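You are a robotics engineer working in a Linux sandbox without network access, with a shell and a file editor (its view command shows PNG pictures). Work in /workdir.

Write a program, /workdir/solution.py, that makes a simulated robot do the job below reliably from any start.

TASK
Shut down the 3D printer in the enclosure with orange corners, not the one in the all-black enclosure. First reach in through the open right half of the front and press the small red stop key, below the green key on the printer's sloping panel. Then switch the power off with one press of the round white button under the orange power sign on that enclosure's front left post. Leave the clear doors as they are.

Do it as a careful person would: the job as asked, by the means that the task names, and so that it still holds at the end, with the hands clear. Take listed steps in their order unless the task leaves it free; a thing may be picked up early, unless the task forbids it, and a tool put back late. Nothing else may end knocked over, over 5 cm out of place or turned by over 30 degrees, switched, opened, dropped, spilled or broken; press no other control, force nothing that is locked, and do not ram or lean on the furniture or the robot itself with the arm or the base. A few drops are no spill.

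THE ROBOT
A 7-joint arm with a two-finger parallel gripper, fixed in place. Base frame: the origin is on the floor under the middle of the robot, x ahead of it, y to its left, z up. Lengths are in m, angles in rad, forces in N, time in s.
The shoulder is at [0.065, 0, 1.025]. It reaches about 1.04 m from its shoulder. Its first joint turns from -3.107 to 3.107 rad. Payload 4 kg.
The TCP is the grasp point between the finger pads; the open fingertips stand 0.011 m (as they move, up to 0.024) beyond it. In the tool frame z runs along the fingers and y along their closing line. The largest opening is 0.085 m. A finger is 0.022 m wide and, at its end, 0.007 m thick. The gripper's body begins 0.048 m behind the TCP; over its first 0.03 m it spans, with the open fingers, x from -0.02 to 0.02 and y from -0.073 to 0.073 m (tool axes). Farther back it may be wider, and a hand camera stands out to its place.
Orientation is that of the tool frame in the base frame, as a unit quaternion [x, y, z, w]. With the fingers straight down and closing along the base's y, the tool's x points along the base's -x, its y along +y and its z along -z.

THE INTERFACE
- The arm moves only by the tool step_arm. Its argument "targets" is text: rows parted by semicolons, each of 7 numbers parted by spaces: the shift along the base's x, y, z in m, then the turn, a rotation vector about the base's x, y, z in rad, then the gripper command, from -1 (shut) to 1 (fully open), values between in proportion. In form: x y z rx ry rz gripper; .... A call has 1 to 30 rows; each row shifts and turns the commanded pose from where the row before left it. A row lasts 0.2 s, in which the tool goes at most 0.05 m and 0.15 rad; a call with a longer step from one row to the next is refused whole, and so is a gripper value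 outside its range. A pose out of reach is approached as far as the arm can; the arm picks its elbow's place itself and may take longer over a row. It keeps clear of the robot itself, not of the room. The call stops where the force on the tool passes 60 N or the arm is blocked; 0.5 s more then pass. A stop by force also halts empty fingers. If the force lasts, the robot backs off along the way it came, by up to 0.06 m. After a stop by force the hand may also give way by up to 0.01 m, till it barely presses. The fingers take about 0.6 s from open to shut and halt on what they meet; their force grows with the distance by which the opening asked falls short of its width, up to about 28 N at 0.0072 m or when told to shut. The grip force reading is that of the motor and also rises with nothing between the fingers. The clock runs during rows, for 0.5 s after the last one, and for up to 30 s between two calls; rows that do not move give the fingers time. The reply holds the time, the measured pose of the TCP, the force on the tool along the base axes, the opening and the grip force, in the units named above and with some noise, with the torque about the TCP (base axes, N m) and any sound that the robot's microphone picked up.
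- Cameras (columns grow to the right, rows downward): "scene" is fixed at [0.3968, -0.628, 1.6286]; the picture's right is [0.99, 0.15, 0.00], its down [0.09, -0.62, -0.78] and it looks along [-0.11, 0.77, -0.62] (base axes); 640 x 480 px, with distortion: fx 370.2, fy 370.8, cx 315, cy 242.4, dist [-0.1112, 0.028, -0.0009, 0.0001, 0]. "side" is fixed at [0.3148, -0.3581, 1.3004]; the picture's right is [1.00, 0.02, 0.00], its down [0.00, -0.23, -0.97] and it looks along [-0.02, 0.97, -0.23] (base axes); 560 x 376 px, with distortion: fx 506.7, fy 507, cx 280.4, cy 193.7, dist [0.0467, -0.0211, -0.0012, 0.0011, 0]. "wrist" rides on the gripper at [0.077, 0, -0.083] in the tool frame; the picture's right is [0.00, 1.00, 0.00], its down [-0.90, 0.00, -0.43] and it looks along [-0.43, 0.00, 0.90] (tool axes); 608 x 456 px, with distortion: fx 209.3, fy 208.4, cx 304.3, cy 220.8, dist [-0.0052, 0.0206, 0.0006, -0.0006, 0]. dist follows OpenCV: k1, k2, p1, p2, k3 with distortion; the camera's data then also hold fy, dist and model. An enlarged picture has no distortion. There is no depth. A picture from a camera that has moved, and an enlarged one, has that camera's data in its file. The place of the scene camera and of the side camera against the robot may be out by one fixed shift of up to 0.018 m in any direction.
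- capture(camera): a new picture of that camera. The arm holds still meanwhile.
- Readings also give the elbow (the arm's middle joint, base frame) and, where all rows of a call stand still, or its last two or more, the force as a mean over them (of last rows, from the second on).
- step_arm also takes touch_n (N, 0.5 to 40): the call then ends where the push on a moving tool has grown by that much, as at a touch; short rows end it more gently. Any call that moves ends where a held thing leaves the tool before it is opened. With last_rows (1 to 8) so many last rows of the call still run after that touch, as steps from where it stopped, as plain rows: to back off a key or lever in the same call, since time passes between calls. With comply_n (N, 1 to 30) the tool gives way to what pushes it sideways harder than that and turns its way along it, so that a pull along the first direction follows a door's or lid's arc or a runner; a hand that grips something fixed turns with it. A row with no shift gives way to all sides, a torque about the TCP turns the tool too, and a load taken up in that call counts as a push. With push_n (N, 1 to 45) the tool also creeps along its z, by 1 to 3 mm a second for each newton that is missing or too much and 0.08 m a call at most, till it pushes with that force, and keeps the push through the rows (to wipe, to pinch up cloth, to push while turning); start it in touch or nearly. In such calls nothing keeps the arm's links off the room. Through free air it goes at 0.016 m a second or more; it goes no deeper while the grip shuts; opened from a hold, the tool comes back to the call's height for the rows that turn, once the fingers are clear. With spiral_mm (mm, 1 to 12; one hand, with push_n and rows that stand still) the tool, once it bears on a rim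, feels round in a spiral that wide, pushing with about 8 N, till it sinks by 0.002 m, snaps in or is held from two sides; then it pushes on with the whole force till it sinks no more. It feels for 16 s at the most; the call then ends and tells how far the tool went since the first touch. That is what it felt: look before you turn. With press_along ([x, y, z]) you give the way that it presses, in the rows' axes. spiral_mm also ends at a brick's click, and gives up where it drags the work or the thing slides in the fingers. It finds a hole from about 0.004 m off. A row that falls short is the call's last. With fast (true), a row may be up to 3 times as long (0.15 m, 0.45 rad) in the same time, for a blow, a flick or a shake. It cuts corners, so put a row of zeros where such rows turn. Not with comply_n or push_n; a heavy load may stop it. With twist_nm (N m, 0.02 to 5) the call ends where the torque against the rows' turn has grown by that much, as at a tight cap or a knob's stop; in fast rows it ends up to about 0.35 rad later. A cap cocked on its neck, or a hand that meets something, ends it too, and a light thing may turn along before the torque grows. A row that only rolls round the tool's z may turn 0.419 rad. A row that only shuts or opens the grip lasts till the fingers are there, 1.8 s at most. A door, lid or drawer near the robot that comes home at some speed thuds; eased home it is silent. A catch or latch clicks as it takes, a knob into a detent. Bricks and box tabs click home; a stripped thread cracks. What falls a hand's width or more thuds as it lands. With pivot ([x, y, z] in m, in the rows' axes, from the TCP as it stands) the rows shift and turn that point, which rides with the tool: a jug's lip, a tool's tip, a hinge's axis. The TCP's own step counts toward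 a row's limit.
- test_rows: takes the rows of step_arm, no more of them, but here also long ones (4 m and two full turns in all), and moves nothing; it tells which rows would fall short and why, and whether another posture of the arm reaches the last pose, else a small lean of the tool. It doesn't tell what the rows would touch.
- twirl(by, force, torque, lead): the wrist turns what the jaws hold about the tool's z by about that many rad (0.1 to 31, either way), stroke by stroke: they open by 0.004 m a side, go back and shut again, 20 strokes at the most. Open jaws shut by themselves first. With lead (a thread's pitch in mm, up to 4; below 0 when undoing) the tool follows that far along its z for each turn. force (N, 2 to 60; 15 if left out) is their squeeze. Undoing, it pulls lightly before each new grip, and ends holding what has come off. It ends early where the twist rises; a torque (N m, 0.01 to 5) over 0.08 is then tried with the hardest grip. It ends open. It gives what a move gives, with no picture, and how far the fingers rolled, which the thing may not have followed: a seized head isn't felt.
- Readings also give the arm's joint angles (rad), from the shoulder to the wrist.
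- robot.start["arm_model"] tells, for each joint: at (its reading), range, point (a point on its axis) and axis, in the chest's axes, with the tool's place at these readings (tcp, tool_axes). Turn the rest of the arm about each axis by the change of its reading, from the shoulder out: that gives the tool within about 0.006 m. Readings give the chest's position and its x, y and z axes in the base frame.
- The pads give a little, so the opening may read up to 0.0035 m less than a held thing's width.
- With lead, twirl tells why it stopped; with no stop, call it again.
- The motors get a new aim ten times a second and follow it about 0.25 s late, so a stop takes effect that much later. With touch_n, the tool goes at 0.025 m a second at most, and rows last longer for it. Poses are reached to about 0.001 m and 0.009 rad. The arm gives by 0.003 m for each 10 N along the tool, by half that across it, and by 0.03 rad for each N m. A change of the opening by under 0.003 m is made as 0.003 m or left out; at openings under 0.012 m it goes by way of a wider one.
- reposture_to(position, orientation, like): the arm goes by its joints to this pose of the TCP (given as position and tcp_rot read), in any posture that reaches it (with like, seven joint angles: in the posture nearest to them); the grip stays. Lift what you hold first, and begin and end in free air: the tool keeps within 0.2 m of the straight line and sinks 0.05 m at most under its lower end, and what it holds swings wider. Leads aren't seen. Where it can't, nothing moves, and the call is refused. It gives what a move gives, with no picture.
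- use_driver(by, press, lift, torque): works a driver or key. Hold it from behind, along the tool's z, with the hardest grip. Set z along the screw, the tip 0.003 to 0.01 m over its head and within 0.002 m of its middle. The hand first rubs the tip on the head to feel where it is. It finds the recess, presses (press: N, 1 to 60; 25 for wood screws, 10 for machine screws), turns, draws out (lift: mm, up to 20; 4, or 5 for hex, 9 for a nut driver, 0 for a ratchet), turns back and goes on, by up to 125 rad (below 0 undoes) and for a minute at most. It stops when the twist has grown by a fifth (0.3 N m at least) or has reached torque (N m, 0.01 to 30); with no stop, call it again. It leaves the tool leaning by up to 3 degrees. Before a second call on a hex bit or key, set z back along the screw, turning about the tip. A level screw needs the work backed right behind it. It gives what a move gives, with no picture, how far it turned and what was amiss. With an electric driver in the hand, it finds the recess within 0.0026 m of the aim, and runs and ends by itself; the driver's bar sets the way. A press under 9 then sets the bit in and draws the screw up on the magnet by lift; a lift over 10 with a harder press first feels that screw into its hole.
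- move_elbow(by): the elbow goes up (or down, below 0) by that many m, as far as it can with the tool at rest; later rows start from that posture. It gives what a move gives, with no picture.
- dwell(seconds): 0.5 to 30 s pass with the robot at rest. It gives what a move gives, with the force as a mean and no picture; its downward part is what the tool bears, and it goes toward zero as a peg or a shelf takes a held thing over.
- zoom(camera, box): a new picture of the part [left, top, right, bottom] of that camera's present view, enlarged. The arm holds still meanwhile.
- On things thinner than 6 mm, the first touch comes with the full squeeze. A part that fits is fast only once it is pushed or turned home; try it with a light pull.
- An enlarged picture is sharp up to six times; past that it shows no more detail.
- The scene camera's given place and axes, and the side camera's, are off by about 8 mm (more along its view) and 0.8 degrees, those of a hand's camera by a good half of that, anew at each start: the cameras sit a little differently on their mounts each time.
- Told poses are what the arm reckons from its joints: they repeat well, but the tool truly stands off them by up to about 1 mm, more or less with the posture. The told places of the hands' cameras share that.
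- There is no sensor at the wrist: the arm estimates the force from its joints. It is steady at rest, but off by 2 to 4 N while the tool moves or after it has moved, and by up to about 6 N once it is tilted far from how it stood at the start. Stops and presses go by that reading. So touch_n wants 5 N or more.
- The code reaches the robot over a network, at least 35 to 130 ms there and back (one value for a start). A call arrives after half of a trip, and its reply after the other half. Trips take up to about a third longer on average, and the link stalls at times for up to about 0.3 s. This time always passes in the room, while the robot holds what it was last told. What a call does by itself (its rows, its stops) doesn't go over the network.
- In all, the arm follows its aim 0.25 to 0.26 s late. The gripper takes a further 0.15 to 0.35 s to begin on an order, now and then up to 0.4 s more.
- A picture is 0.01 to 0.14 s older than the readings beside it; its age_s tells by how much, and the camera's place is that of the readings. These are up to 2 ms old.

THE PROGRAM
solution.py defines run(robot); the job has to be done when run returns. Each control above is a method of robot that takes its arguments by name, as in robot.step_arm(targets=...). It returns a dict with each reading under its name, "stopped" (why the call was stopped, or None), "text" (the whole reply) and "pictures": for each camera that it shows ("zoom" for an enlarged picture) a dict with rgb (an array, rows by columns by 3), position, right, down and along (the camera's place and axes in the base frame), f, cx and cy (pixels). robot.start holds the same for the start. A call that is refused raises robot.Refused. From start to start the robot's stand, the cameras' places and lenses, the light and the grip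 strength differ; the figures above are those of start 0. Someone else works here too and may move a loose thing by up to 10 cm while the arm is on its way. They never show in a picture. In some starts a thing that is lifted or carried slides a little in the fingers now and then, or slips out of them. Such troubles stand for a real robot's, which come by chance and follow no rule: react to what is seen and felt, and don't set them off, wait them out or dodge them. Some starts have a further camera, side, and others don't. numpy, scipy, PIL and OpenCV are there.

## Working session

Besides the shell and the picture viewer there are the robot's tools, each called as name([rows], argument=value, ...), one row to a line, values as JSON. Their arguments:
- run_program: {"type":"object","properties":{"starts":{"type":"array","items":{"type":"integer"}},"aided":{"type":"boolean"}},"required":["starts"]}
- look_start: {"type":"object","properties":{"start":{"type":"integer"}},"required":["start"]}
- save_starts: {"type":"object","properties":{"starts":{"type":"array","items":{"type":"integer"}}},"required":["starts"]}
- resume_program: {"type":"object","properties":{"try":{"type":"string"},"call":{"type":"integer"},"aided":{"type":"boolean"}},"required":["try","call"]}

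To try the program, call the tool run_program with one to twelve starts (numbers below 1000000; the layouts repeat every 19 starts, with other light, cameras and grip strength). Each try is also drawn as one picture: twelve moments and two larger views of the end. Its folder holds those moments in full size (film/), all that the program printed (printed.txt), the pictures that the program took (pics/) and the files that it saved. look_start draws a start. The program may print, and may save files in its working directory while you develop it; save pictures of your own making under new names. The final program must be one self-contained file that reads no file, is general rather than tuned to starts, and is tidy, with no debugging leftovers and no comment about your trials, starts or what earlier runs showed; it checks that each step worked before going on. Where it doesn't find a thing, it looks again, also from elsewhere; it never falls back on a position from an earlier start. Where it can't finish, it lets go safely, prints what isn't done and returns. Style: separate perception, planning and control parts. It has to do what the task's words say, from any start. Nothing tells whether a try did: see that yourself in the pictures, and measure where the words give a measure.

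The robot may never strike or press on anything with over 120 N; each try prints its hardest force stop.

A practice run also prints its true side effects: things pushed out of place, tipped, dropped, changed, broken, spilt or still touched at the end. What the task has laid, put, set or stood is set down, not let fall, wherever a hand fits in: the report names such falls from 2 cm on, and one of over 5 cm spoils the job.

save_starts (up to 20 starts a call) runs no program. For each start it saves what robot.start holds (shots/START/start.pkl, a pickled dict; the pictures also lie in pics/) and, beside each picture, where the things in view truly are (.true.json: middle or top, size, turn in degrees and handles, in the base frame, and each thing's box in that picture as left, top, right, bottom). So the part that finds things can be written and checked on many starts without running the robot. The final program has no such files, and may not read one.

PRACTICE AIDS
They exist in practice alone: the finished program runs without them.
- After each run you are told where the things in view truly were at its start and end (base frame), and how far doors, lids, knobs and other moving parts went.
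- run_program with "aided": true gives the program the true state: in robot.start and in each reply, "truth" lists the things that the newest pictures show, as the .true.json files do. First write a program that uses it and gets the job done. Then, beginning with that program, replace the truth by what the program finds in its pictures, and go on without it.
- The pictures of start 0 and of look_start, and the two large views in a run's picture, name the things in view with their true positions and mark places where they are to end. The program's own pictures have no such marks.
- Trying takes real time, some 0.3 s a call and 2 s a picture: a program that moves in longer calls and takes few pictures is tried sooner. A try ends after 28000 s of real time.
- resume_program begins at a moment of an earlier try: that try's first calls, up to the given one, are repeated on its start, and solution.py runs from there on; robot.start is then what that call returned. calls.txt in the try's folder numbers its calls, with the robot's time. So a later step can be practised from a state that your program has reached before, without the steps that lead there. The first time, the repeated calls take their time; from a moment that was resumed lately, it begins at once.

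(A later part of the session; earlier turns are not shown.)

View /workdir/runs/002_start0/film.png

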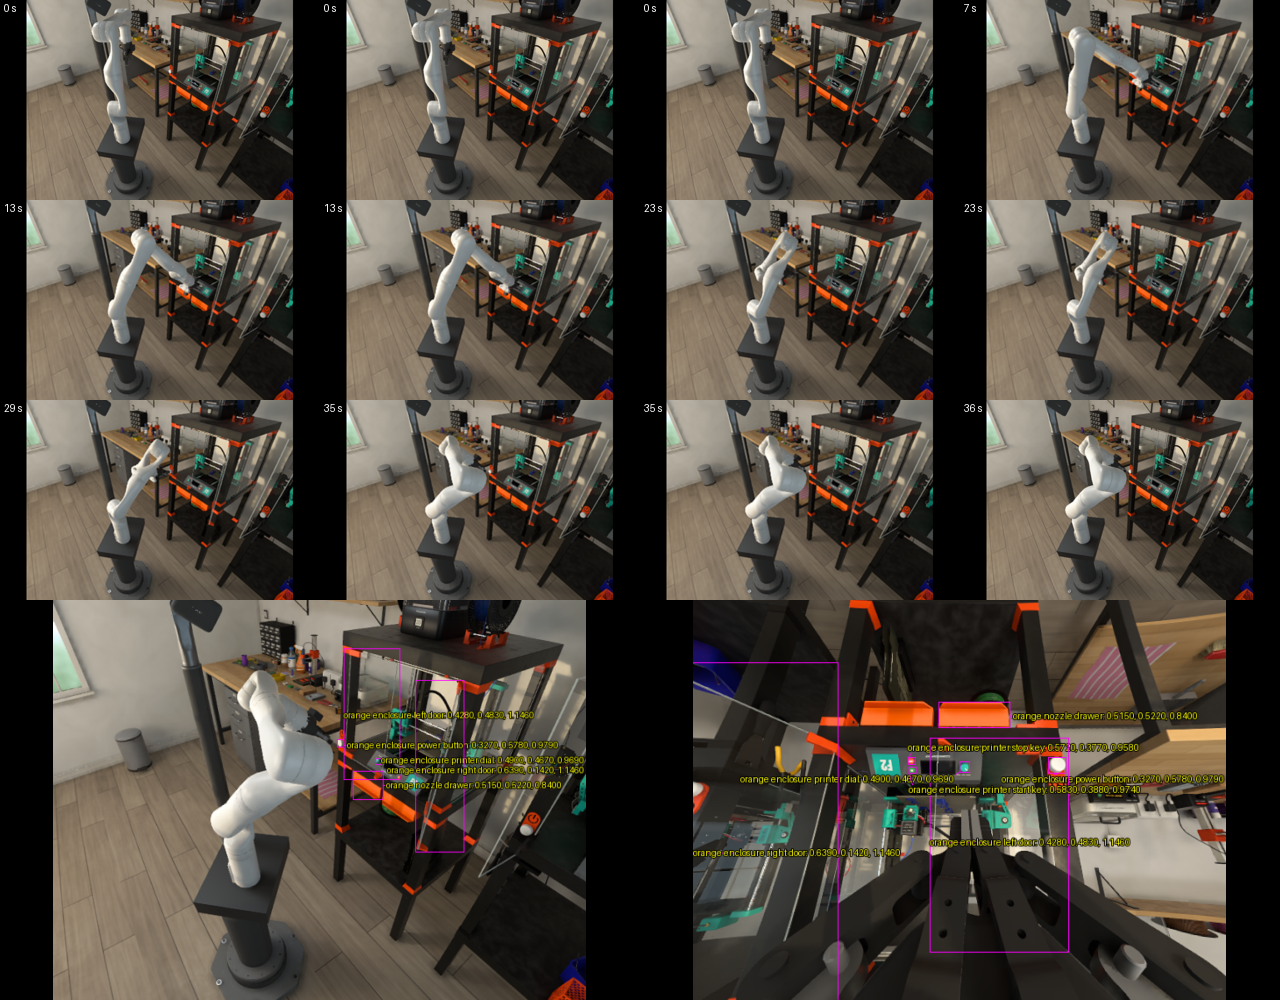

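```bash
cd /workdir; cat > mont.py <<'EOF'
import cv2,numpy as np,sys,os
def mont(files,out,cols=3,size=(608,456)):
    ims=[]
    for f in files:
        im=cv2.imread(f); im=cv2.resize(im,size,interpolation=cv2.INTER_AREA)
        cv2.putText(im,'/'.join(f.split('/')[-3::2]),(5,20),0,.6,(0,255,255),2); ims.append(im)
    while len(ims)%cols: ims.append(np.zeros_like(ims[0]))
    cv2.imwrite(out,np.vstack([np.hstack(ims[i:i+cols]) for i in range(0,len(ims),cols)]))
if __name__=='__main__': mont(sys.argv[2:],sys.argv[1])
EOF
P=runs/002_start0/pics; python3 mont.py /tmp/a.png $P/002_zoom.png $P/003_zoom.png $P/012_wrist.png $P/013_zoom.png $P/016_wrist.png $P/017_zoom.png $P/018_zoom.png $P/023_wrist.png $P/024_zoom.png
python3 mont.py /tmp/b.png $P/026_zoom.png $P/030_zoom.png $P/036_wrist.png $P/037_zoom.png $P/040_wrist.png $P/047_zoom.png $P/053_wrist.png $P/054_zoom.png $P/055_zoom.png
```

```text
(no output)
```

View /tmp/a.png

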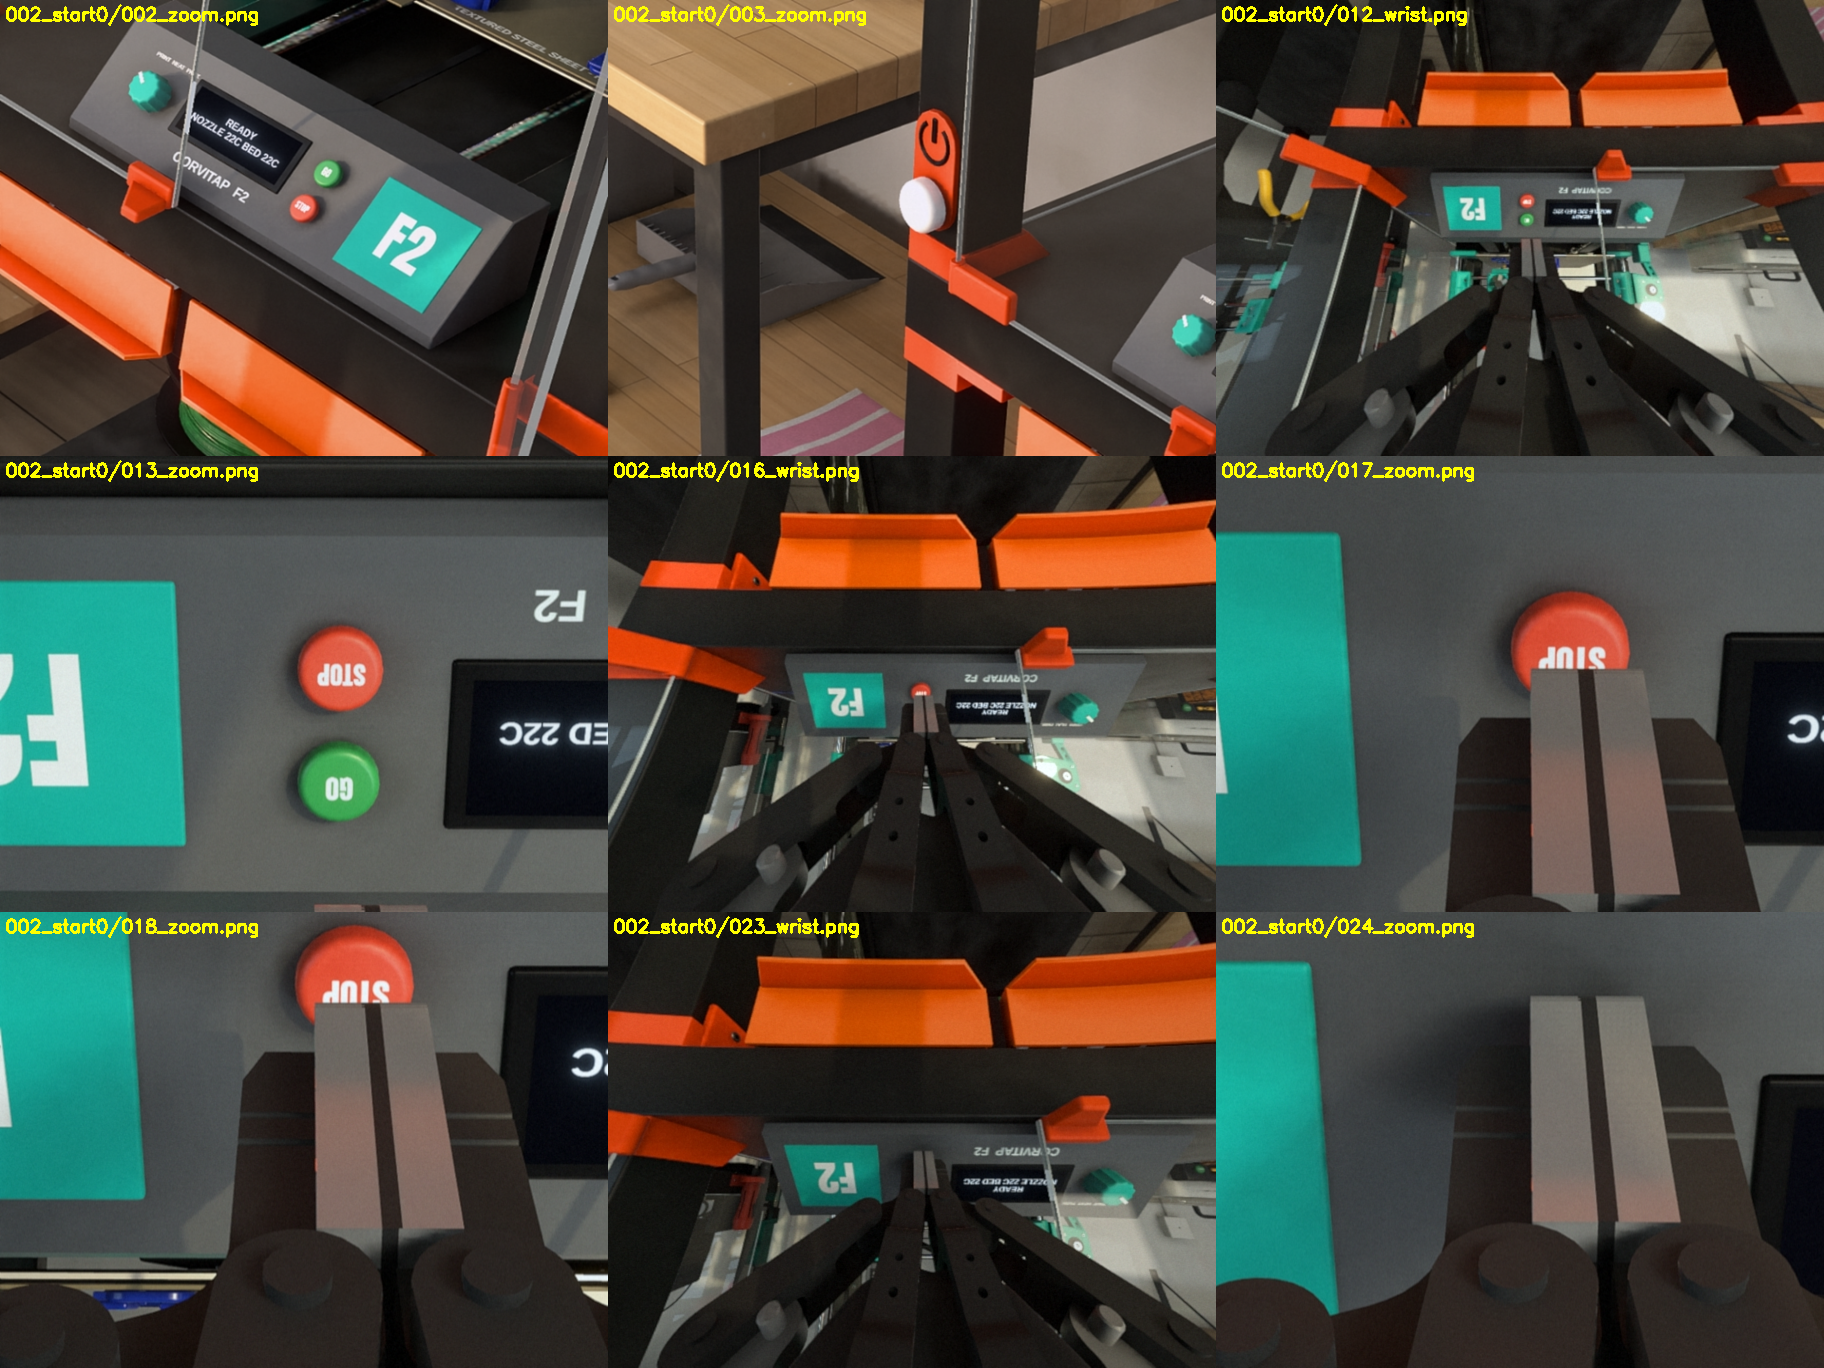

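View /tmp/b.png

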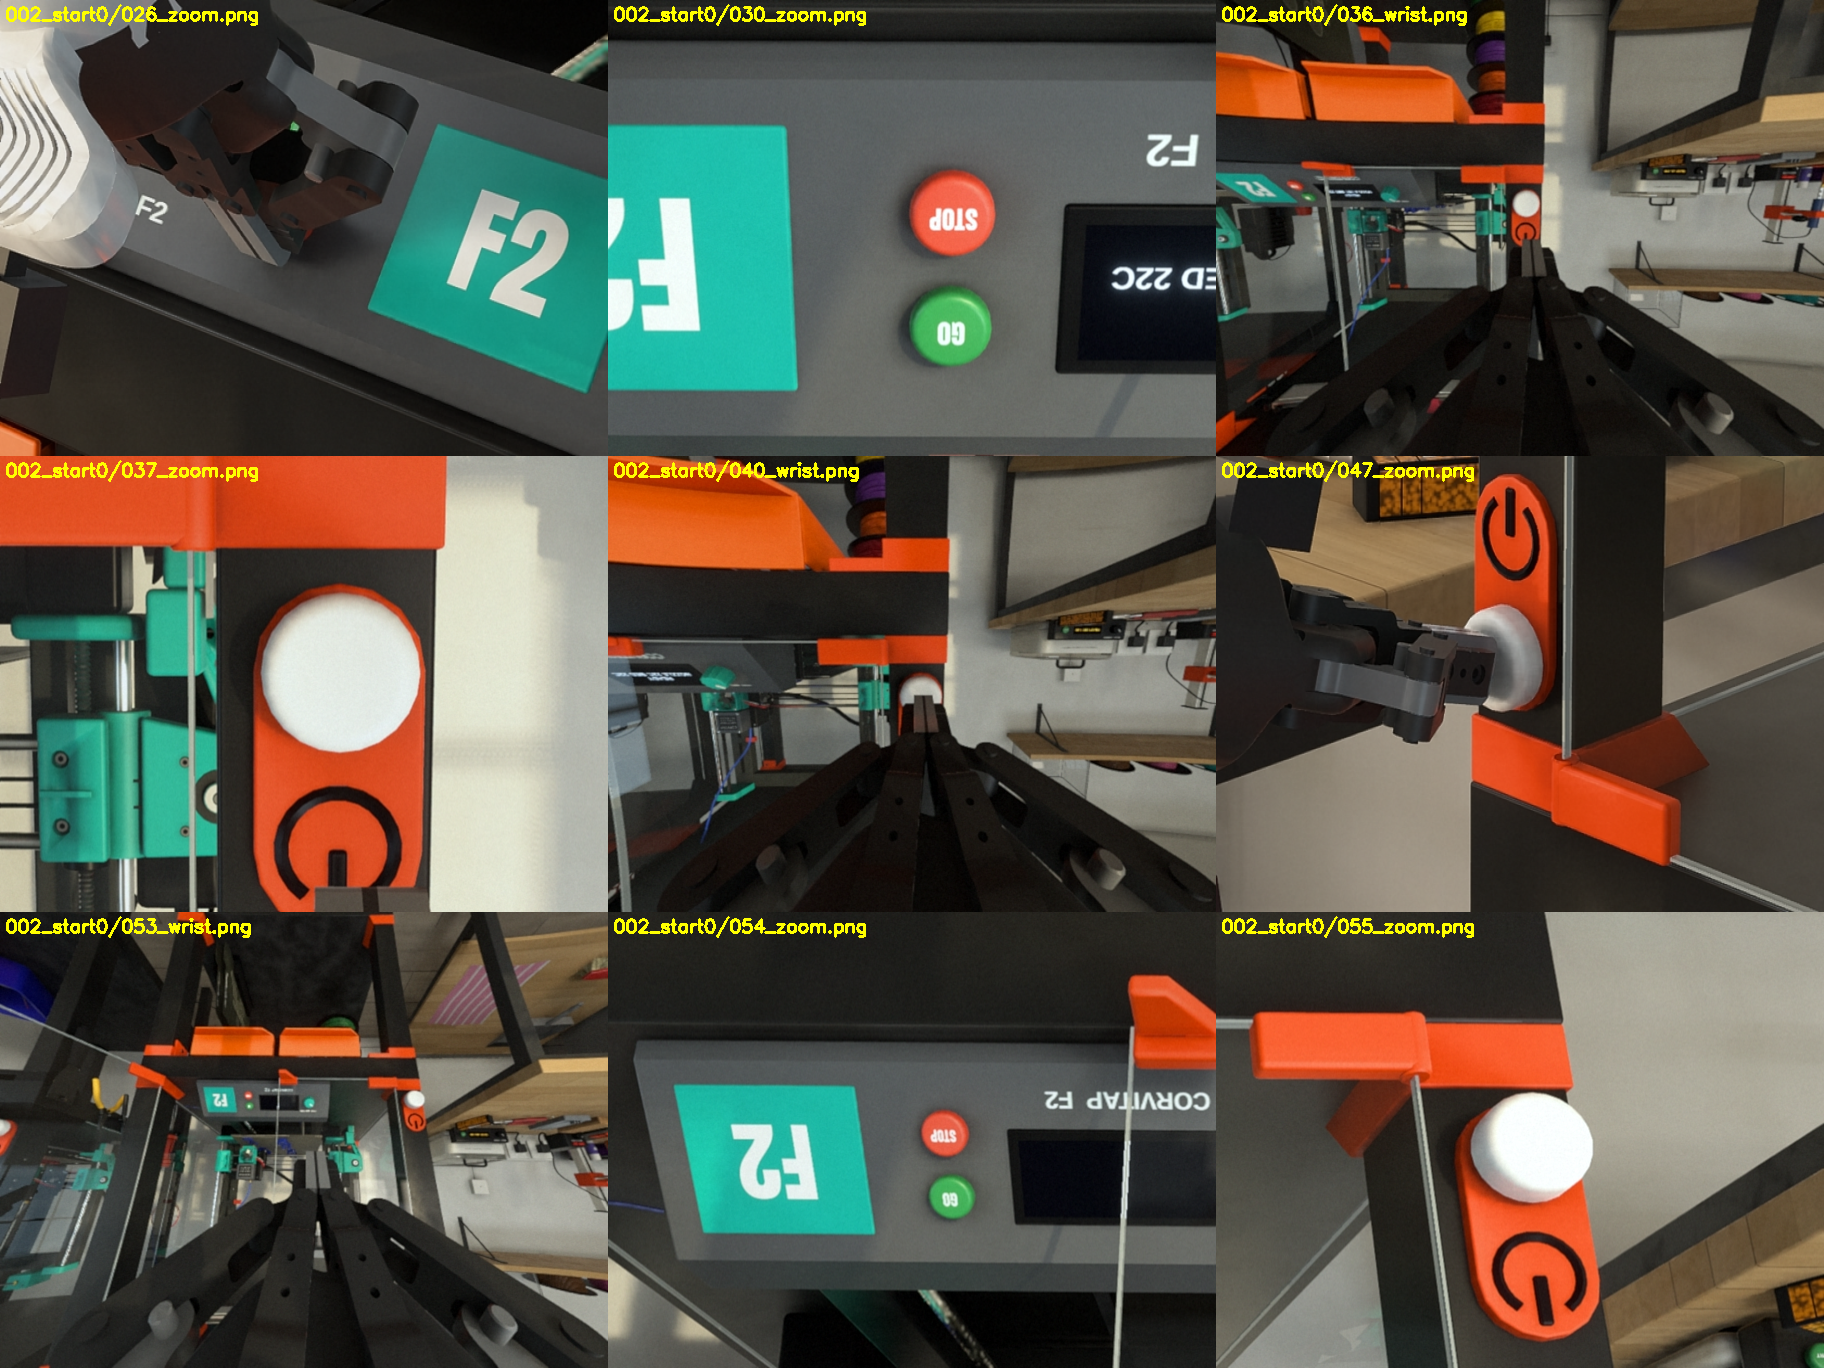

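```bash
cd /workdir; cat > solution.py <<'EOF'
import numpy as np, pickle
from scipy.spatial.transform import Rotation as Rot

def tool_axes(v, pitch, roll):
    z = np.array([v[0]*np.cos(pitch), v[1]*np.cos(pitch), -np.sin(pitch)])
    x = np.array([v[0]*np.sin(pitch), v[1]*np.sin(pitch), np.cos(pitch)])
    return np.column_stack([x, np.cross(z, x), z]) @ Rot.from_rotvec([0, 0, roll]).as_matrix()

class Arm:
    def __init__(s, robot):
        s.r = robot; s.last = robot.start
    @property
    def p(s): return np.array(s.last['position'])
    @property
    def R(s): return Rot.from_quat(s.last['tcp_rot']).as_matrix()
    def rows(s, p, R, g, step=0.03):
        d = p - s.p; w = Rot.from_matrix(R @ s.R.T).as_rotvec()
        n = max(1, int(np.ceil(max(np.linalg.norm(d)/step, np.linalg.norm(w)/0.11))))
        return ';'.join([' '.join('%.5f' % a for a in [*(d/n), *(w/n), g])]*n)
    def go(s, name, p, R, g=-1, step=0.03, **k):
        t = s.rows(p, R, g, step)
        tt = s.r.test_rows(targets=t)
        if 'every' not in tt['text']: print('TEST', tt)
        s.last = r = s.r.step_arm(targets=t, **k)
        print(name, r['clock'], 'err', np.round(1000*(s.p-p), 1), np.round(Rot.from_matrix(R @ s.R.T).magnitude(), 3), r['joint angles'], r['elbow'], r['ft_force'], r['stopped'], r.get('heard'))
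        return s.last
    def poke(s, d):
        f0 = np.array(s.last['ft_force']); p0 = s.p
        for i in range(22):
            s.last = r = s.r.step_arm(targets=' '.join('%.5f' % a for a in [*(d*0.0007), 0, 0, 0, -1]))
            f = -(np.array(r['ft_force']) - f0) @ d
            print('   %.1f %.2f F %.1f grip %.1f' % (0.7*(i+1), 1000*(s.p-p0)@d, f, r['grip_force']), r.get('heard'), [t['now'] for t in r['truth'] if 'key' in t['name'] or 'button' in t['name']], 'click' in r['text'])
            if f > 14: break

def proj(pic, P):
    d = P - pic['position']
    return np.array([pic['cx'] + pic['f']*(d@pic['right'])/(d@pic['along']), pic['cy'] + pic['f']*(d@pic['down'])/(d@pic['along'])])

def run(robot):
    T = {t['name']: t for t in robot.start['truth']}
    key = np.array(T['orange enclosure printer stop key']['handles'][0])
    ax = np.array(T['orange enclosure printer stop key']['axis']); ax /= np.linalg.norm(ax)
    but = np.array(T['orange enclosure power button']['handles'][0])
    v = np.array([ax[0], ax[1], 0]); v /= np.linalg.norm(v); u = np.array([v[1], -v[0], 0]); up = np.array([0, 0, 1.])
    log = []
    def look(tag, cam, P, half=50):
        pic = robot.start['pictures'].get(cam)
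        if pic is None: return
        if cam == 'wrist':
            r = robot.capture(camera=cam); pic = r['pictures'][cam]; log.append((tag, r))
        c = proj(pic, P); h, w = pic['rgb'].shape[:2]
        c = np.clip(c, [half, half*.75], [w-half, h-half*.75])
        z = robot.zoom(camera=cam, box=[int(c[0]-half), int(c[1]-half*.75), int(c[0]+half), int(c[1]+half*.75)])
        log.append((tag + '_zoom', z))
    look('scene', 'scene', key, 80)
    look('side', 'side', key, 80)
    a = Arm(robot)
    pitch = np.arcsin(-ax[2])
    az0 = np.arctan2(a.p[1], a.p[0]); az1 = np.arctan2(key[1], key[0]); r0 = np.hypot(*a.p[:2])
    a.go('swing', np.array([r0*np.cos(az1), r0*np.sin(az1), a.p[2]]), tool_axes(v, np.pi/2, -np.pi/2))
    for i, roll in enumerate([-np.pi/2, 0, np.pi/2]):
        R = tool_axes(v, pitch, roll)
        a.go('look%d' % i, key - 0.19*ax, R)
        look('key%d' % i, 'wrist', key, 100)
    a.go('near', key - 0.10*ax, R)
    look('key3', 'wrist', key + 0.02*u, 100)
    a.go('pre', key - 0.028*ax, R)
    a.poke(ax)
    a.go('back', key - 0.19*ax, R)
    R2 = tool_axes(v, 0.7, np.pi/2)
    a.go('b0', but - 0.13*v + 0.12*up - 0.05*u, R2)
    look('but0', 'wrist', but, 70)
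    R2 = tool_axes(v, 0.5, np.pi/2)
    a.go('b1', but - 0.09*v + 0.02*up - 0.05*u, R2)
    look('but1', 'wrist', but, 70)
    a.go('b2', but - 0.07*v + 0.006*up, R2)
    a.go('b3', but - 0.028*v + 0.006*up, R2)
    a.poke(v)
    a.go('b4', but - 0.07*v + 0.006*up, R2)
    a.go('b5', but - 0.13*v + 0.12*up, R)
    a.go('disp', key - 0.19*ax - 0.05*u, R)
    look('disp', 'wrist', key, 100)
    pickle.dump(log, open('log.pkl', 'wb'))
EOF
```

```text
(no output)
```

run_program(starts=[0,2,5,10], aided=true)

```text
start 0: the program crashed; ended at 18 s after 23 calls; force stops 0; side effects: none; picture: runs/003_start0/film.png
truly, at the start (base frame, m): orange enclosure printer stop key middle [0.572, 0.377, 0.958], slid to -0.0 (shut 0.0, open 0.002); orange enclosure power button middle [0.327, 0.578, 0.979], slid to -0.0 (shut 0.0, open 0.003); orange enclosure left door middle [0.428, 0.483, 1.146], turned to 0.0 degrees (shut 0.0, open 130.0)
truly, at the end (base frame, m): orange enclosure printer stop key middle [0.572, 0.377, 0.958], slid to -0.0 (shut 0.0, open 0.002); orange enclosure power button middle [0.327, 0.578, 0.979], slid to -0.0 (shut 0.0, open 0.003); orange enclosure printer start key middle [0.583, 0.388, 0.974], slid to -0.0 (shut 0.0, open 0.002); orange enclosure printer dial middle [0.49, 0.467, 0.969], turned to -50.0 degrees (shut -50.0, open 50.0); hex key middle [0.61, 0.366, 0.833], turned -41.0 degrees; orange tool drawer middle [0.641, 0.396, 0.84], slid to 0.0 (shut 0.0, open 0.16); orange nozzle drawer middle [0.515, 0.522, 0.84], slid to 0.0 (shut 0.0, open 0.16); blue filament offcut middle [0.781, 0.338, 0.931], turned -61.0 degrees; unfinished blue print middle [0.755, 0.496, 0.998], turned -40.0 degrees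; orange enclosure left door middle [0.428, 0.483, 1.146], turned to 0.0 degrees (shut 0.0, open 130.0); blue cable clamp middle [0.687, 0.569, 1.005], turned -37.0 degrees; orange enclosure print head middle [0.768, 0.516, 1.062], slid to 0.078 (shut -0.11, open 0.11); orange enclosure right door middle [0.639, 0.142, 1.146], turned to 121.0 degrees (shut 0.0, open 130.0); textured steel sheet middle [0.745, 0.602, 0.995], turned -45.0 degrees; orange enclosure print bed middle [0.75, 0.607, 0.989], slid to -0.0 (shut -0.15, open 0.05); orange enclosure printer gantry middle [0.669, 0.663, 1.04], slid to -0.0 (shut -0.006, open 0.19)
truly, parts that move: orange enclosure printer stop key slides from 0 (shut) to 2 (open) mm: -0 at the start, -0 to -0 on the way, -0 at the end; orange enclosure power button slides from 0 (shut) to 3 (open) mm: -0 at the start, -0 to -0 on the way, -0 at the end; orange enclosure left door turns from 0 (shut) to 130 (open) degrees: 0 at the start, 0 to 0 on the way, 0 at the end; orange enclosure right door turns from 0 (shut) to 130 (open) degrees: 121 at the start, 121 to 121 on the way, 121 at the end; orange enclosure printer dial turns from -50 (shut) to 50 (open) degrees: -50 at the start, -50 to -50 on the way, -50 at the end; orange enclosure printer start key slides from 0 (shut) to 2 (open) mm: -0 at the start, -0 to -0 on the way, -0 at the end; orange tool drawer slides from 0 (shut) to 160 (open) mm: 0 at the start, 0 to 0 on the way, 0 at the end; orange nozzle drawer slides from 0 (shut) to 160 (open) mm: 0 at the start, 0 to 0 on the way, 0 at the end
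swing 3.3 err [ 0.9  0.2 -0.3] 0.002 [1.086, 0.024, 0.422, 1.497, -0.009, 1.621, 1.691] [0.0711, 0.0091, 1.4449] [0.8, 0.8, 0.6] None None
look0 5.9 err [0.3 0.  0.6] 0.004 [1.211, -0.028, 0.777, 2.077, -0.707, 0.379, 2.494] [0.064, -0.009, 1.446] [-1.7, -2.5, 3.0] None None
look1 9.8 err [-0.1  0.1  0.3] 0.007 [1.105, -0.023, 0.674, 2.08, -0.742, 0.38, 0.965] [0.064, -0.0079, 1.4458] [-1.3, -3.6, 2.3] None None
look2 13.7 err [-0.4  0.  -0.2] 0.005 [1.014, -0.019, 0.578, 2.073, -0.703, 0.38, -0.653] [0.0631, -0.0069, 1.4461] [0.1, -1.8, 2.4] None None
near 15.4 err [ 0.5  0.1 -0.2] 0.005 [0.956, 0.246, 0.56, 2.032, -1.354, 0.375, -0.068] [0.1261, 0.083, 1.4319] [0.1, -2.3, 2.2] None None
pre 16.8 err [ 0.2 -0.3 -0. ] 0.003 [0.897, 0.436, 0.489, 1.958, -1.7, 0.384, 0.22] [0.177, 0.137, 1.4049] [-0.1, -3.3, 2.7] None None
Traceback (most recent call last):
  File "solution.py", line 68, in run
    a.poke(ax)
    ~~~~~~^^^^
  File "solution.py", line 32, in poke
    print('   %.1f %.2f F %.1f grip %.1f' % (0.7*(i+1), 1000*(s.p-p0)@d, f, r['grip_force']), r.get('heard'), [t['now'] for t in r['truth'] if 'key' in t['name'] or 'button' in t['name']], 'click' in r['text'])
                                                                                                               ~^^^^^^^
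KeyError: 'now'

start 2: the program crashed; ended at 18 s after 23 calls; force stops 0; side effects: none; picture: runs/003_start2/film.png
truly, at the start (base frame, m): orange enclosure printer stop key middle [0.572, 0.306, 0.958], slid to -0.0 (shut 0.0, open 0.002); orange enclosure power button middle [0.327, 0.507, 0.979], slid to -0.0 (shut 0.0, open 0.003); orange enclosure right door middle [0.639, 0.072, 1.146], turned to 121.0 degrees (shut 0.0, open 130.0); orange enclosure left door middle [0.427, 0.412, 1.146], turned to 0.0 degrees (shut 0.0, open 130.0); orange enclosure printer start key middle [0.583, 0.317, 0.974], slid to -0.0 (shut 0.0, open 0.002); orange enclosure printer dial middle [0.49, 0.397, 0.969], turned to -50.0 degrees (shut -50.0, open 50.0); orange enclosure light key middle [0.683, 0.256, 1.347], slid to -0.0 (shut 0.0, open 0.002)
truly, at the end (base frame, m): orange enclosure printer stop key middle [0.572, 0.306, 0.958], slid to -0.0 (shut 0.0, open 0.002); orange enclosure power button middle [0.327, 0.507, 0.979], slid to -0.0 (shut 0.0, open 0.003); orange enclosure printer start key middle [0.583, 0.317, 0.974], slid to -0.0 (shut 0.0, open 0.002); orange enclosure printer dial middle [0.49, 0.397, 0.969], turned to -50.0 degrees (shut -50.0, open 50.0); hex key middle [0.609, 0.296, 0.833], turned -41.0 degrees; orange tool drawer middle [0.641, 0.325, 0.84], slid to 0.0 (shut 0.0, open 0.16); orange nozzle drawer middle [0.515, 0.451, 0.84], slid to 0.0 (shut 0.0, open 0.16); blue filament offcut middle [0.781, 0.268, 0.931], turned -61.0 degrees; unfinished blue print middle [0.755, 0.426, 0.998], turned -40.0 degrees; orange enclosure left door middle [0.427, 0.412, 1.146], turned to 0.0 degrees (shut 0.0,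 open 130.0); blue cable clamp middle [0.686, 0.499, 1.005], turned -37.0 degrees; orange enclosure print head middle [0.767, 0.446, 1.062], slid to 0.078 (shut -0.11, open 0.11); orange enclosure right door middle [0.639, 0.072, 1.146], turned to 121.0 degrees (shut 0.0, open 130.0); textured steel sheet middle [0.744, 0.531, 0.995], turned -45.0 degrees; orange enclosure print bed middle [0.75, 0.537, 0.989], slid to -0.0 (shut -0.15, open 0.05); orange enclosure printer gantry middle [0.669, 0.593, 1.04], slid to -0.0 (shut -0.006, open 0.19)
truly, parts that move: orange enclosure printer stop key slides from 0 (shut) to 2 (open) mm: -0 at the start, -0 to -0 on the way, -0 at the end; orange enclosure power button slides from 0 (shut) to 3 (open) mm: -0 at the start, -0 to -0 on the way, -0 at the end; orange enclosure right door turns from 0 (shut) to 130 (open) degrees: 121 at the start, 121 to 121 on the way, 121 at the end; orange enclosure left door turns from 0 (shut) to 130 (open) degrees: 0 at the start, 0 to 0 on the way, 0 at the end; orange enclosure printer start key slides from 0 (shut) to 2 (open) mm: -0 at the start, -0 to -0 on the way, -0 at the end; orange enclosure printer dial turns from -50 (shut) to 50 (open) degrees: -50 at the start, -50 to -50 on the way, -50 at the end; orange enclosure light key slides from 0 (shut) to 2 (open) mm: -0 at the start, -0 to -0 on the way, -0 at the end; orange tool drawer slides from 0 (shut) to 160 (open) mm: 0 at the start, 0 to 0 on the way, 0 at the end
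swing 2.6 err [ 0.1 -0.  -0.1] 0.002 [1.824, -0.007, 1.264, 1.524, 0.009, 1.616, 1.796] [0.0692, 0.005, 1.4458] [0.5, 0.7, 0.1] None None
look0 4.9 err [ 0.5 -0.1  0.1] 0.003 [1.78, -0.419, 1.216, 2.133, 0.363, 0.374, 1.648] [0.1039, -0.16, 1.412] [-0.4, 1.5, 0.7] None None
look1 8.9 err [0.3 0.6 0.3] 0.004 [1.543, -0.244, 1.159, 2.138, -0.347, 0.367, 0.757] [0.0659, -0.096, 1.4339] [-1.1, 0.4, 0.2] None None
look2 12.9 err [ 0.4 -0.1  0.4] 0.004 [1.133, -0.119, 0.878, 2.128, -0.731, 0.471, -0.456] [0.0478, -0.044, 1.4431] [-0.6, 1.4, 0.2] None None
near 14.9 err [ 0.3  0.3 -0.6] 0.005 [1.131, 0.243, 1.007, 2.128, -1.45, 0.616, 0.164] [0.113, 0.0917, 1.4321] [-0.5, 1.4, 0.8] None None
pre 16.8 err [-0.3 -0.4  0.3] 0.003 [1.042, 0.463, 0.918, 2.063, -1.702, 0.689, 0.297] [0.1639, 0.162, 1.399] [-0.7, 0.8, 0.1] None None
Traceback (most recent call last):
  File "solution.py", line 68, in run
    a.poke(ax)
    ~~~~~~^^^^
  File "solution.py", line 32, in poke
    print('   %.1f %.2f F %.1f grip %.1f' % (0.7*(i+1), 1000*(s.p-p0)@d, f, r['grip_force']), r.get('heard'), [t['now'] for t in r['truth'] if 'key' in t['name'] or 'button' in t['name']], 'click' in r['text'])
                                                                                                               ~^^^^^^^
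KeyError: 'now'

start 5: the program crashed; ended at 18 s after 23 calls; force stops 0; side effects: none; picture: runs/003_start5/film.png
truly, at the start (base frame, m): orange enclosure printer stop key middle [0.501, 0.377, 0.958], slid to -0.0 (shut 0.0, open 0.002); orange enclosure power button middle [0.256, 0.578, 0.979], slid to -0.0 (shut 0.0, open 0.003); orange enclosure left door middle [0.357, 0.483, 1.146], turned to 0.0 degrees (shut 0.0, open 130.0); orange enclosure right door middle [0.568, 0.143, 1.146], turned to 121.0 degrees (shut 0.0, open 130.0); orange enclosure printer dial middle [0.419, 0.467, 0.969], turned to -50.0 degrees (shut -50.0, open 50.0); orange enclosure printer start key middle [0.512, 0.388, 0.974], slid to -0.0 (shut 0.0, open 0.002); orange enclosure light key middle [0.612, 0.327, 1.347], slid to -0.0 (shut 0.0, open 0.002); orange nozzle drawer middle [0.444, 0.522, 0.84], slid to 0.0 (shut 0.0, open 0.16); orange tool drawer middle [0.57, 0.396, 0.84], slid to 0.0 (shut 0.0, open 0.16); blue cable clamp middle [0.616, 0.569, 1.005], turned -37.0 degrees; orange enclosure print head middle [0.697, 0.516, 1.062], slid to 0.078 (shut -0.11, open 0.11); unfinished blue print middle [0.684, 0.497, 0.998], turned -40.0 degrees; filament feed tube middle [0.738, 0.471, 1.242]
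truly, at the end (base frame, m): orange enclosure printer stop key middle [0.501, 0.377, 0.958], slid to -0.0 (shut 0.0, open 0.002); orange enclosure power button middle [0.256, 0.578, 0.979], slid to -0.0 (shut 0.0, open 0.003); orange enclosure printer start key middle [0.512, 0.388, 0.974], slid to -0.0 (shut 0.0, open 0.002); orange enclosure printer dial middle [0.419, 0.467, 0.969], turned to -50.0 degrees (shut -50.0, open 50.0); hex key middle [0.539, 0.366, 0.833], turned -41.0 degrees; orange tool drawer middle [0.57, 0.396, 0.84], slid to 0.0 (shut 0.0, open 0.16); orange nozzle drawer middle [0.444, 0.522, 0.84], slid to 0.0 (shut 0.0, open 0.16); blue filament offcut middle [0.71, 0.339, 0.931], turned -61.0 degrees; unfinished blue print middle [0.684, 0.497, 0.998], turned -40.0 degrees; orange enclosure left door middle [0.357, 0.483, 1.146], turned to 0.0 degrees (shut 0.0, open 130.0); blue cable clamp middle [0.616, 0.569, 1.005], turned -37.0 degrees; orange enclosure print head middle [0.697, 0.516, 1.062], slid to 0.078 (shut -0.11, open 0.11); orange enclosure right door middle [0.568, 0.143, 1.146], turned to 121.0 degrees (shut 0.0, open 130.0); textured steel sheet middle [0.674, 0.602, 0.995], turned -45.0 degrees; orange enclosure print bed middle [0.679, 0.608, 0.989], slid to -0.0 (shut -0.15, open 0.05); orange enclosure printer gantry middle [0.598, 0.663, 1.04], slid to -0.0 (shut -0.006, open 0.19)
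truly, parts that move: orange enclosure printer stop key slides from 0 (shut) to 2 (open) mm: -0 at the start, -0 to -0 on the way, -0 at the end; orange enclosure power button slides from 0 (shut) to 3 (open) mm: -0 at the start, -0 to -0 on the way, -0 at the end; orange enclosure left door turns from 0 (shut) to 130 (open) degrees: 0 at the start, 0 to 0 on the way, 0 at the end; orange enclosure right door turns from 0 (shut) to 130 (open) degrees: 121 at the start, 121 to 121 on the way, 121 at the end; orange enclosure printer dial turns from -50 (shut) to 50 (open) degrees: -50 at the start, -50 to -50 on the way, -50 at the end; orange enclosure printer start key slides from 0 (shut) to 2 (open) mm: -0 at the start, -0 to -0 on the way, -0 at the end; orange enclosure light key slides from 0 (shut) to 2 (open) mm: -0 at the start, -0 to -0 on the way, -0 at the end; orange nozzle drawer slides from 0 (shut) to 160 (open) mm: 0 at the start, 0 to 0 on the way, 0 at the end
swing 2.7 err [ 0.2 -0.3  0.1] 0.003 [0.819, 0.209, 0.12, 1.204, -0.028, 1.731, 1.651] [0.124, 0.06, 1.4358] [-1.2, 0.1, 1.8] None None
look0 5.1 err [-1.   0.4  0.8] 0.004 [0.855, -0.171, 0.234, 2.203, -0.298, 0.302, 1.993] [0.0179, -0.0559, 1.4401] [-2.2, 0.7, 2.0] None None
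look1 9.2 err [ 1.5  0.2 -0.9] 0.008 [0.494, -0.152, -0.063, 2.204, -0.578, 0.316, 0.703] [0.006, -0.0351, 1.4409] [-1.4, 2.3, 2.4] None None
look2 13.7 err [-0.9  0.1  0.2] 0.004 [0.147, -0.159, -0.351, 2.189, -0.737, 0.386, -0.709] [-0.007, -0.016, 1.4399] [-2.2, 0.9, 3.1] None None
near 15.6 err [0.6 0.7 0. ] 0.005 [0.166, 0.133, -0.496, 2.169, -0.939, 0.068, -0.497] [0.113, 0.003, 1.4421] [-2.9, 0.6, 1.6] None None
pre 17.3 err [-0.6 -0.4 -0.5] 0.006 [0.094, 0.401, -0.717, 2.108, -0.963, -0.204, -0.419] [0.221, 0.0081, 1.414] [-1.7, 1.2, 1.6] None None
Traceback (most recent call last):
  File "solution.py", line 68, in run
    a.poke(ax)
    ~~~~~~^^^^
  File "solution.py", line 32, in poke
    print('   %.1f %.2f F %.1f grip %.1f' % (0.7*(i+1), 1000*(s.p-p0)@d, f, r['grip_force']), r.get('heard'), [t['now'] for t in r['truth'] if 'key' in t['name'] or 'button' in t['name']], 'click' in r['text'])
                                                                                                               ~^^^^^^^
KeyError: 'now'

start 10: the program crashed; ended at 18 s after 23 calls; force stops 0; side effects: none; picture: runs/003_start10/film.png
truly, at the start (base frame, m): orange enclosure printer stop key middle [0.572, 0.306, 0.958], slid to -0.0 (shut 0.0, open 0.002); orange enclosure power button middle [0.327, 0.507, 0.979], slid to -0.0 (shut 0.0, open 0.003); orange enclosure right door middle [0.639, 0.072, 1.146], turned to 121.0 degrees (shut 0.0, open 130.0); orange enclosure left door middle [0.427, 0.412, 1.146], turned to 0.0 degrees (shut 0.0, open 130.0); orange enclosure printer start key middle [0.583, 0.317, 0.974], slid to -0.0 (shut 0.0, open 0.002); orange enclosure printer dial middle [0.49, 0.397, 0.969], turned to -50.0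 degrees (shut -50.0, open 50.0)
truly, at the end (base frame, m): orange enclosure printer stop key middle [0.572, 0.306, 0.958], slid to -0.0 (shut 0.0, open 0.002); orange enclosure power button middle [0.327, 0.507, 0.979], slid to -0.0 (shut 0.0, open 0.003); orange enclosure printer start key middle [0.583, 0.317, 0.974], slid to -0.0 (shut 0.0, open 0.002); orange enclosure printer dial middle [0.49, 0.397, 0.969], turned to -50.0 degrees (shut -50.0, open 50.0); hex key middle [0.609, 0.296, 0.833], turned -41.0 degrees; orange tool drawer middle [0.641, 0.325, 0.84], slid to 0.0 (shut 0.0, open 0.16); orange nozzle drawer middle [0.515, 0.451, 0.84], slid to 0.0 (shut 0.0, open 0.16); blue filament offcut middle [0.781, 0.268, 0.931], turned -61.0 degrees; unfinished blue print middle [0.755, 0.426, 0.998], turned -40.0 degrees; orange enclosure left door middle [0.427, 0.412, 1.146], turned to 0.0 degrees (shut 0.0, open 130.0); blue cable clamp middle [0.686, 0.499, 1.005], turned -37.0 degrees; orange enclosure print head middle [0.767, 0.446, 1.062], slid to 0.078 (shut -0.11, open 0.11); orange enclosure right door middle [0.639, 0.072, 1.146], turned to 121.0 degrees (shut 0.0, open 130.0); textured steel sheet middle [0.744, 0.531, 0.995], turned -45.0 degrees; orange enclosure print bed middle [0.75, 0.537, 0.989], slid to -0.0 (shut -0.15, open 0.05); orange enclosure printer gantry middle [0.669, 0.593, 1.04], slid to -0.0 (shut -0.006, open 0.19)
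truly, parts that move: orange enclosure printer stop key slides from 0 (shut) to 2 (open) mm: -0 at the start, -0 to -0 on the way, -0 at the end; orange enclosure power button slides from 0 (shut) to 3 (open) mm: -0 at the start, -0 to -0 on the way, -0 at the end; orange enclosure right door turns from 0 (shut) to 130 (open) degrees: 121 at the start, 121 to 121 on the way, 121 at the end; orange enclosure left door turns from 0 (shut) to 130 (open) degrees: 0 at the start, 0 to 0 on the way, 0 at the end; orange enclosure printer start key slides from 0 (shut) to 2 (open) mm: -0 at the start, -0 to -0 on the way, -0 at the end; orange enclosure printer dial turns from -50 (shut) to 50 (open) degrees: -50 at the start, -50 to -50 on the way, -50 at the end; orange tool drawer slides from 0 (shut) to 160 (open) mm: 0 at the start, 0 to 0 on the way, 0 at the end; orange nozzle drawer slides from 0 (shut) to 160 (open) mm: 0 at the start, 0 to 0 on the way, 0 at the end
swing 2.4 err [-0.3 -0.9 -0.1] 0.004 [-0.595, 0.176, -1.381, 1.475, 0.176, 1.63, 1.585] [0.11, -0.047, 1.4399] [0.1, -0.9, -1.5] None None
look0 5.0 err [-0.1  0.1  0.6] 0.006 [-1.204, 0.449, -1.806, 2.075, 0.492, 0.398, 1.538] [0.111, -0.17, 1.4069] [0.1, 0.4, -0.1] None None
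look1 8.8 err [-0.1 -0.3  0.3] 0.006 [-1.363, 0.26, -1.759, 2.086, -0.258, 0.36, 0.686] [0.068, -0.102, 1.4329] [0.6, 1.3, 1.3] None None
look2 12.5 err [ 0.1 -0.3 -0.4] 0.005 [-1.649, 0.093, -1.862, 2.086, -0.777, 0.494, -0.384] [0.044, -0.031, 1.4439] [0.5, -0.2, -0.2] None None
near 14.9 err [0.1 0.1 0.9] 0.011 [-1.955, -0.379, -1.909, 2.07, -1.482, 0.836, 0.176] [0.108, 0.155, 1.4131] [0.2, 0.5, 1.5] None None
pre 16.2 err [-0.9  0.4 -0.8] 0.007 [-2.04, -0.588, -2.014, 2.016, -1.702, 0.881, 0.253] [0.155, 0.219, 1.3717] [-0.2, -0.3, -0.4] None None
Traceback (most recent call last):
  File "solution.py", line 68, in run
    a.poke(ax)
    ~~~~~~^^^^
  File "solution.py", line 32, in poke
    print('   %.1f %.2f F %.1f grip %.1f' % (0.7*(i+1), 1000*(s.p-p0)@d, f, r['grip_force']), r.get('heard'), [t['now'] for t in r['truth'] if 'key' in t['name'] or 'button' in t['name']], 'click' in r['text'])
                                                                                                               ~^^^^^^^
KeyError: 'now'
```

```bash
cd /workdir; sed -i "s/if 'key' in t\['name'\] or 'button' in t\['name'\]/if 'stop key' in t['name'] or 'power button' in t['name']/" solution.py; grep -c "stop key' in" solution.py
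```

```text
1
```

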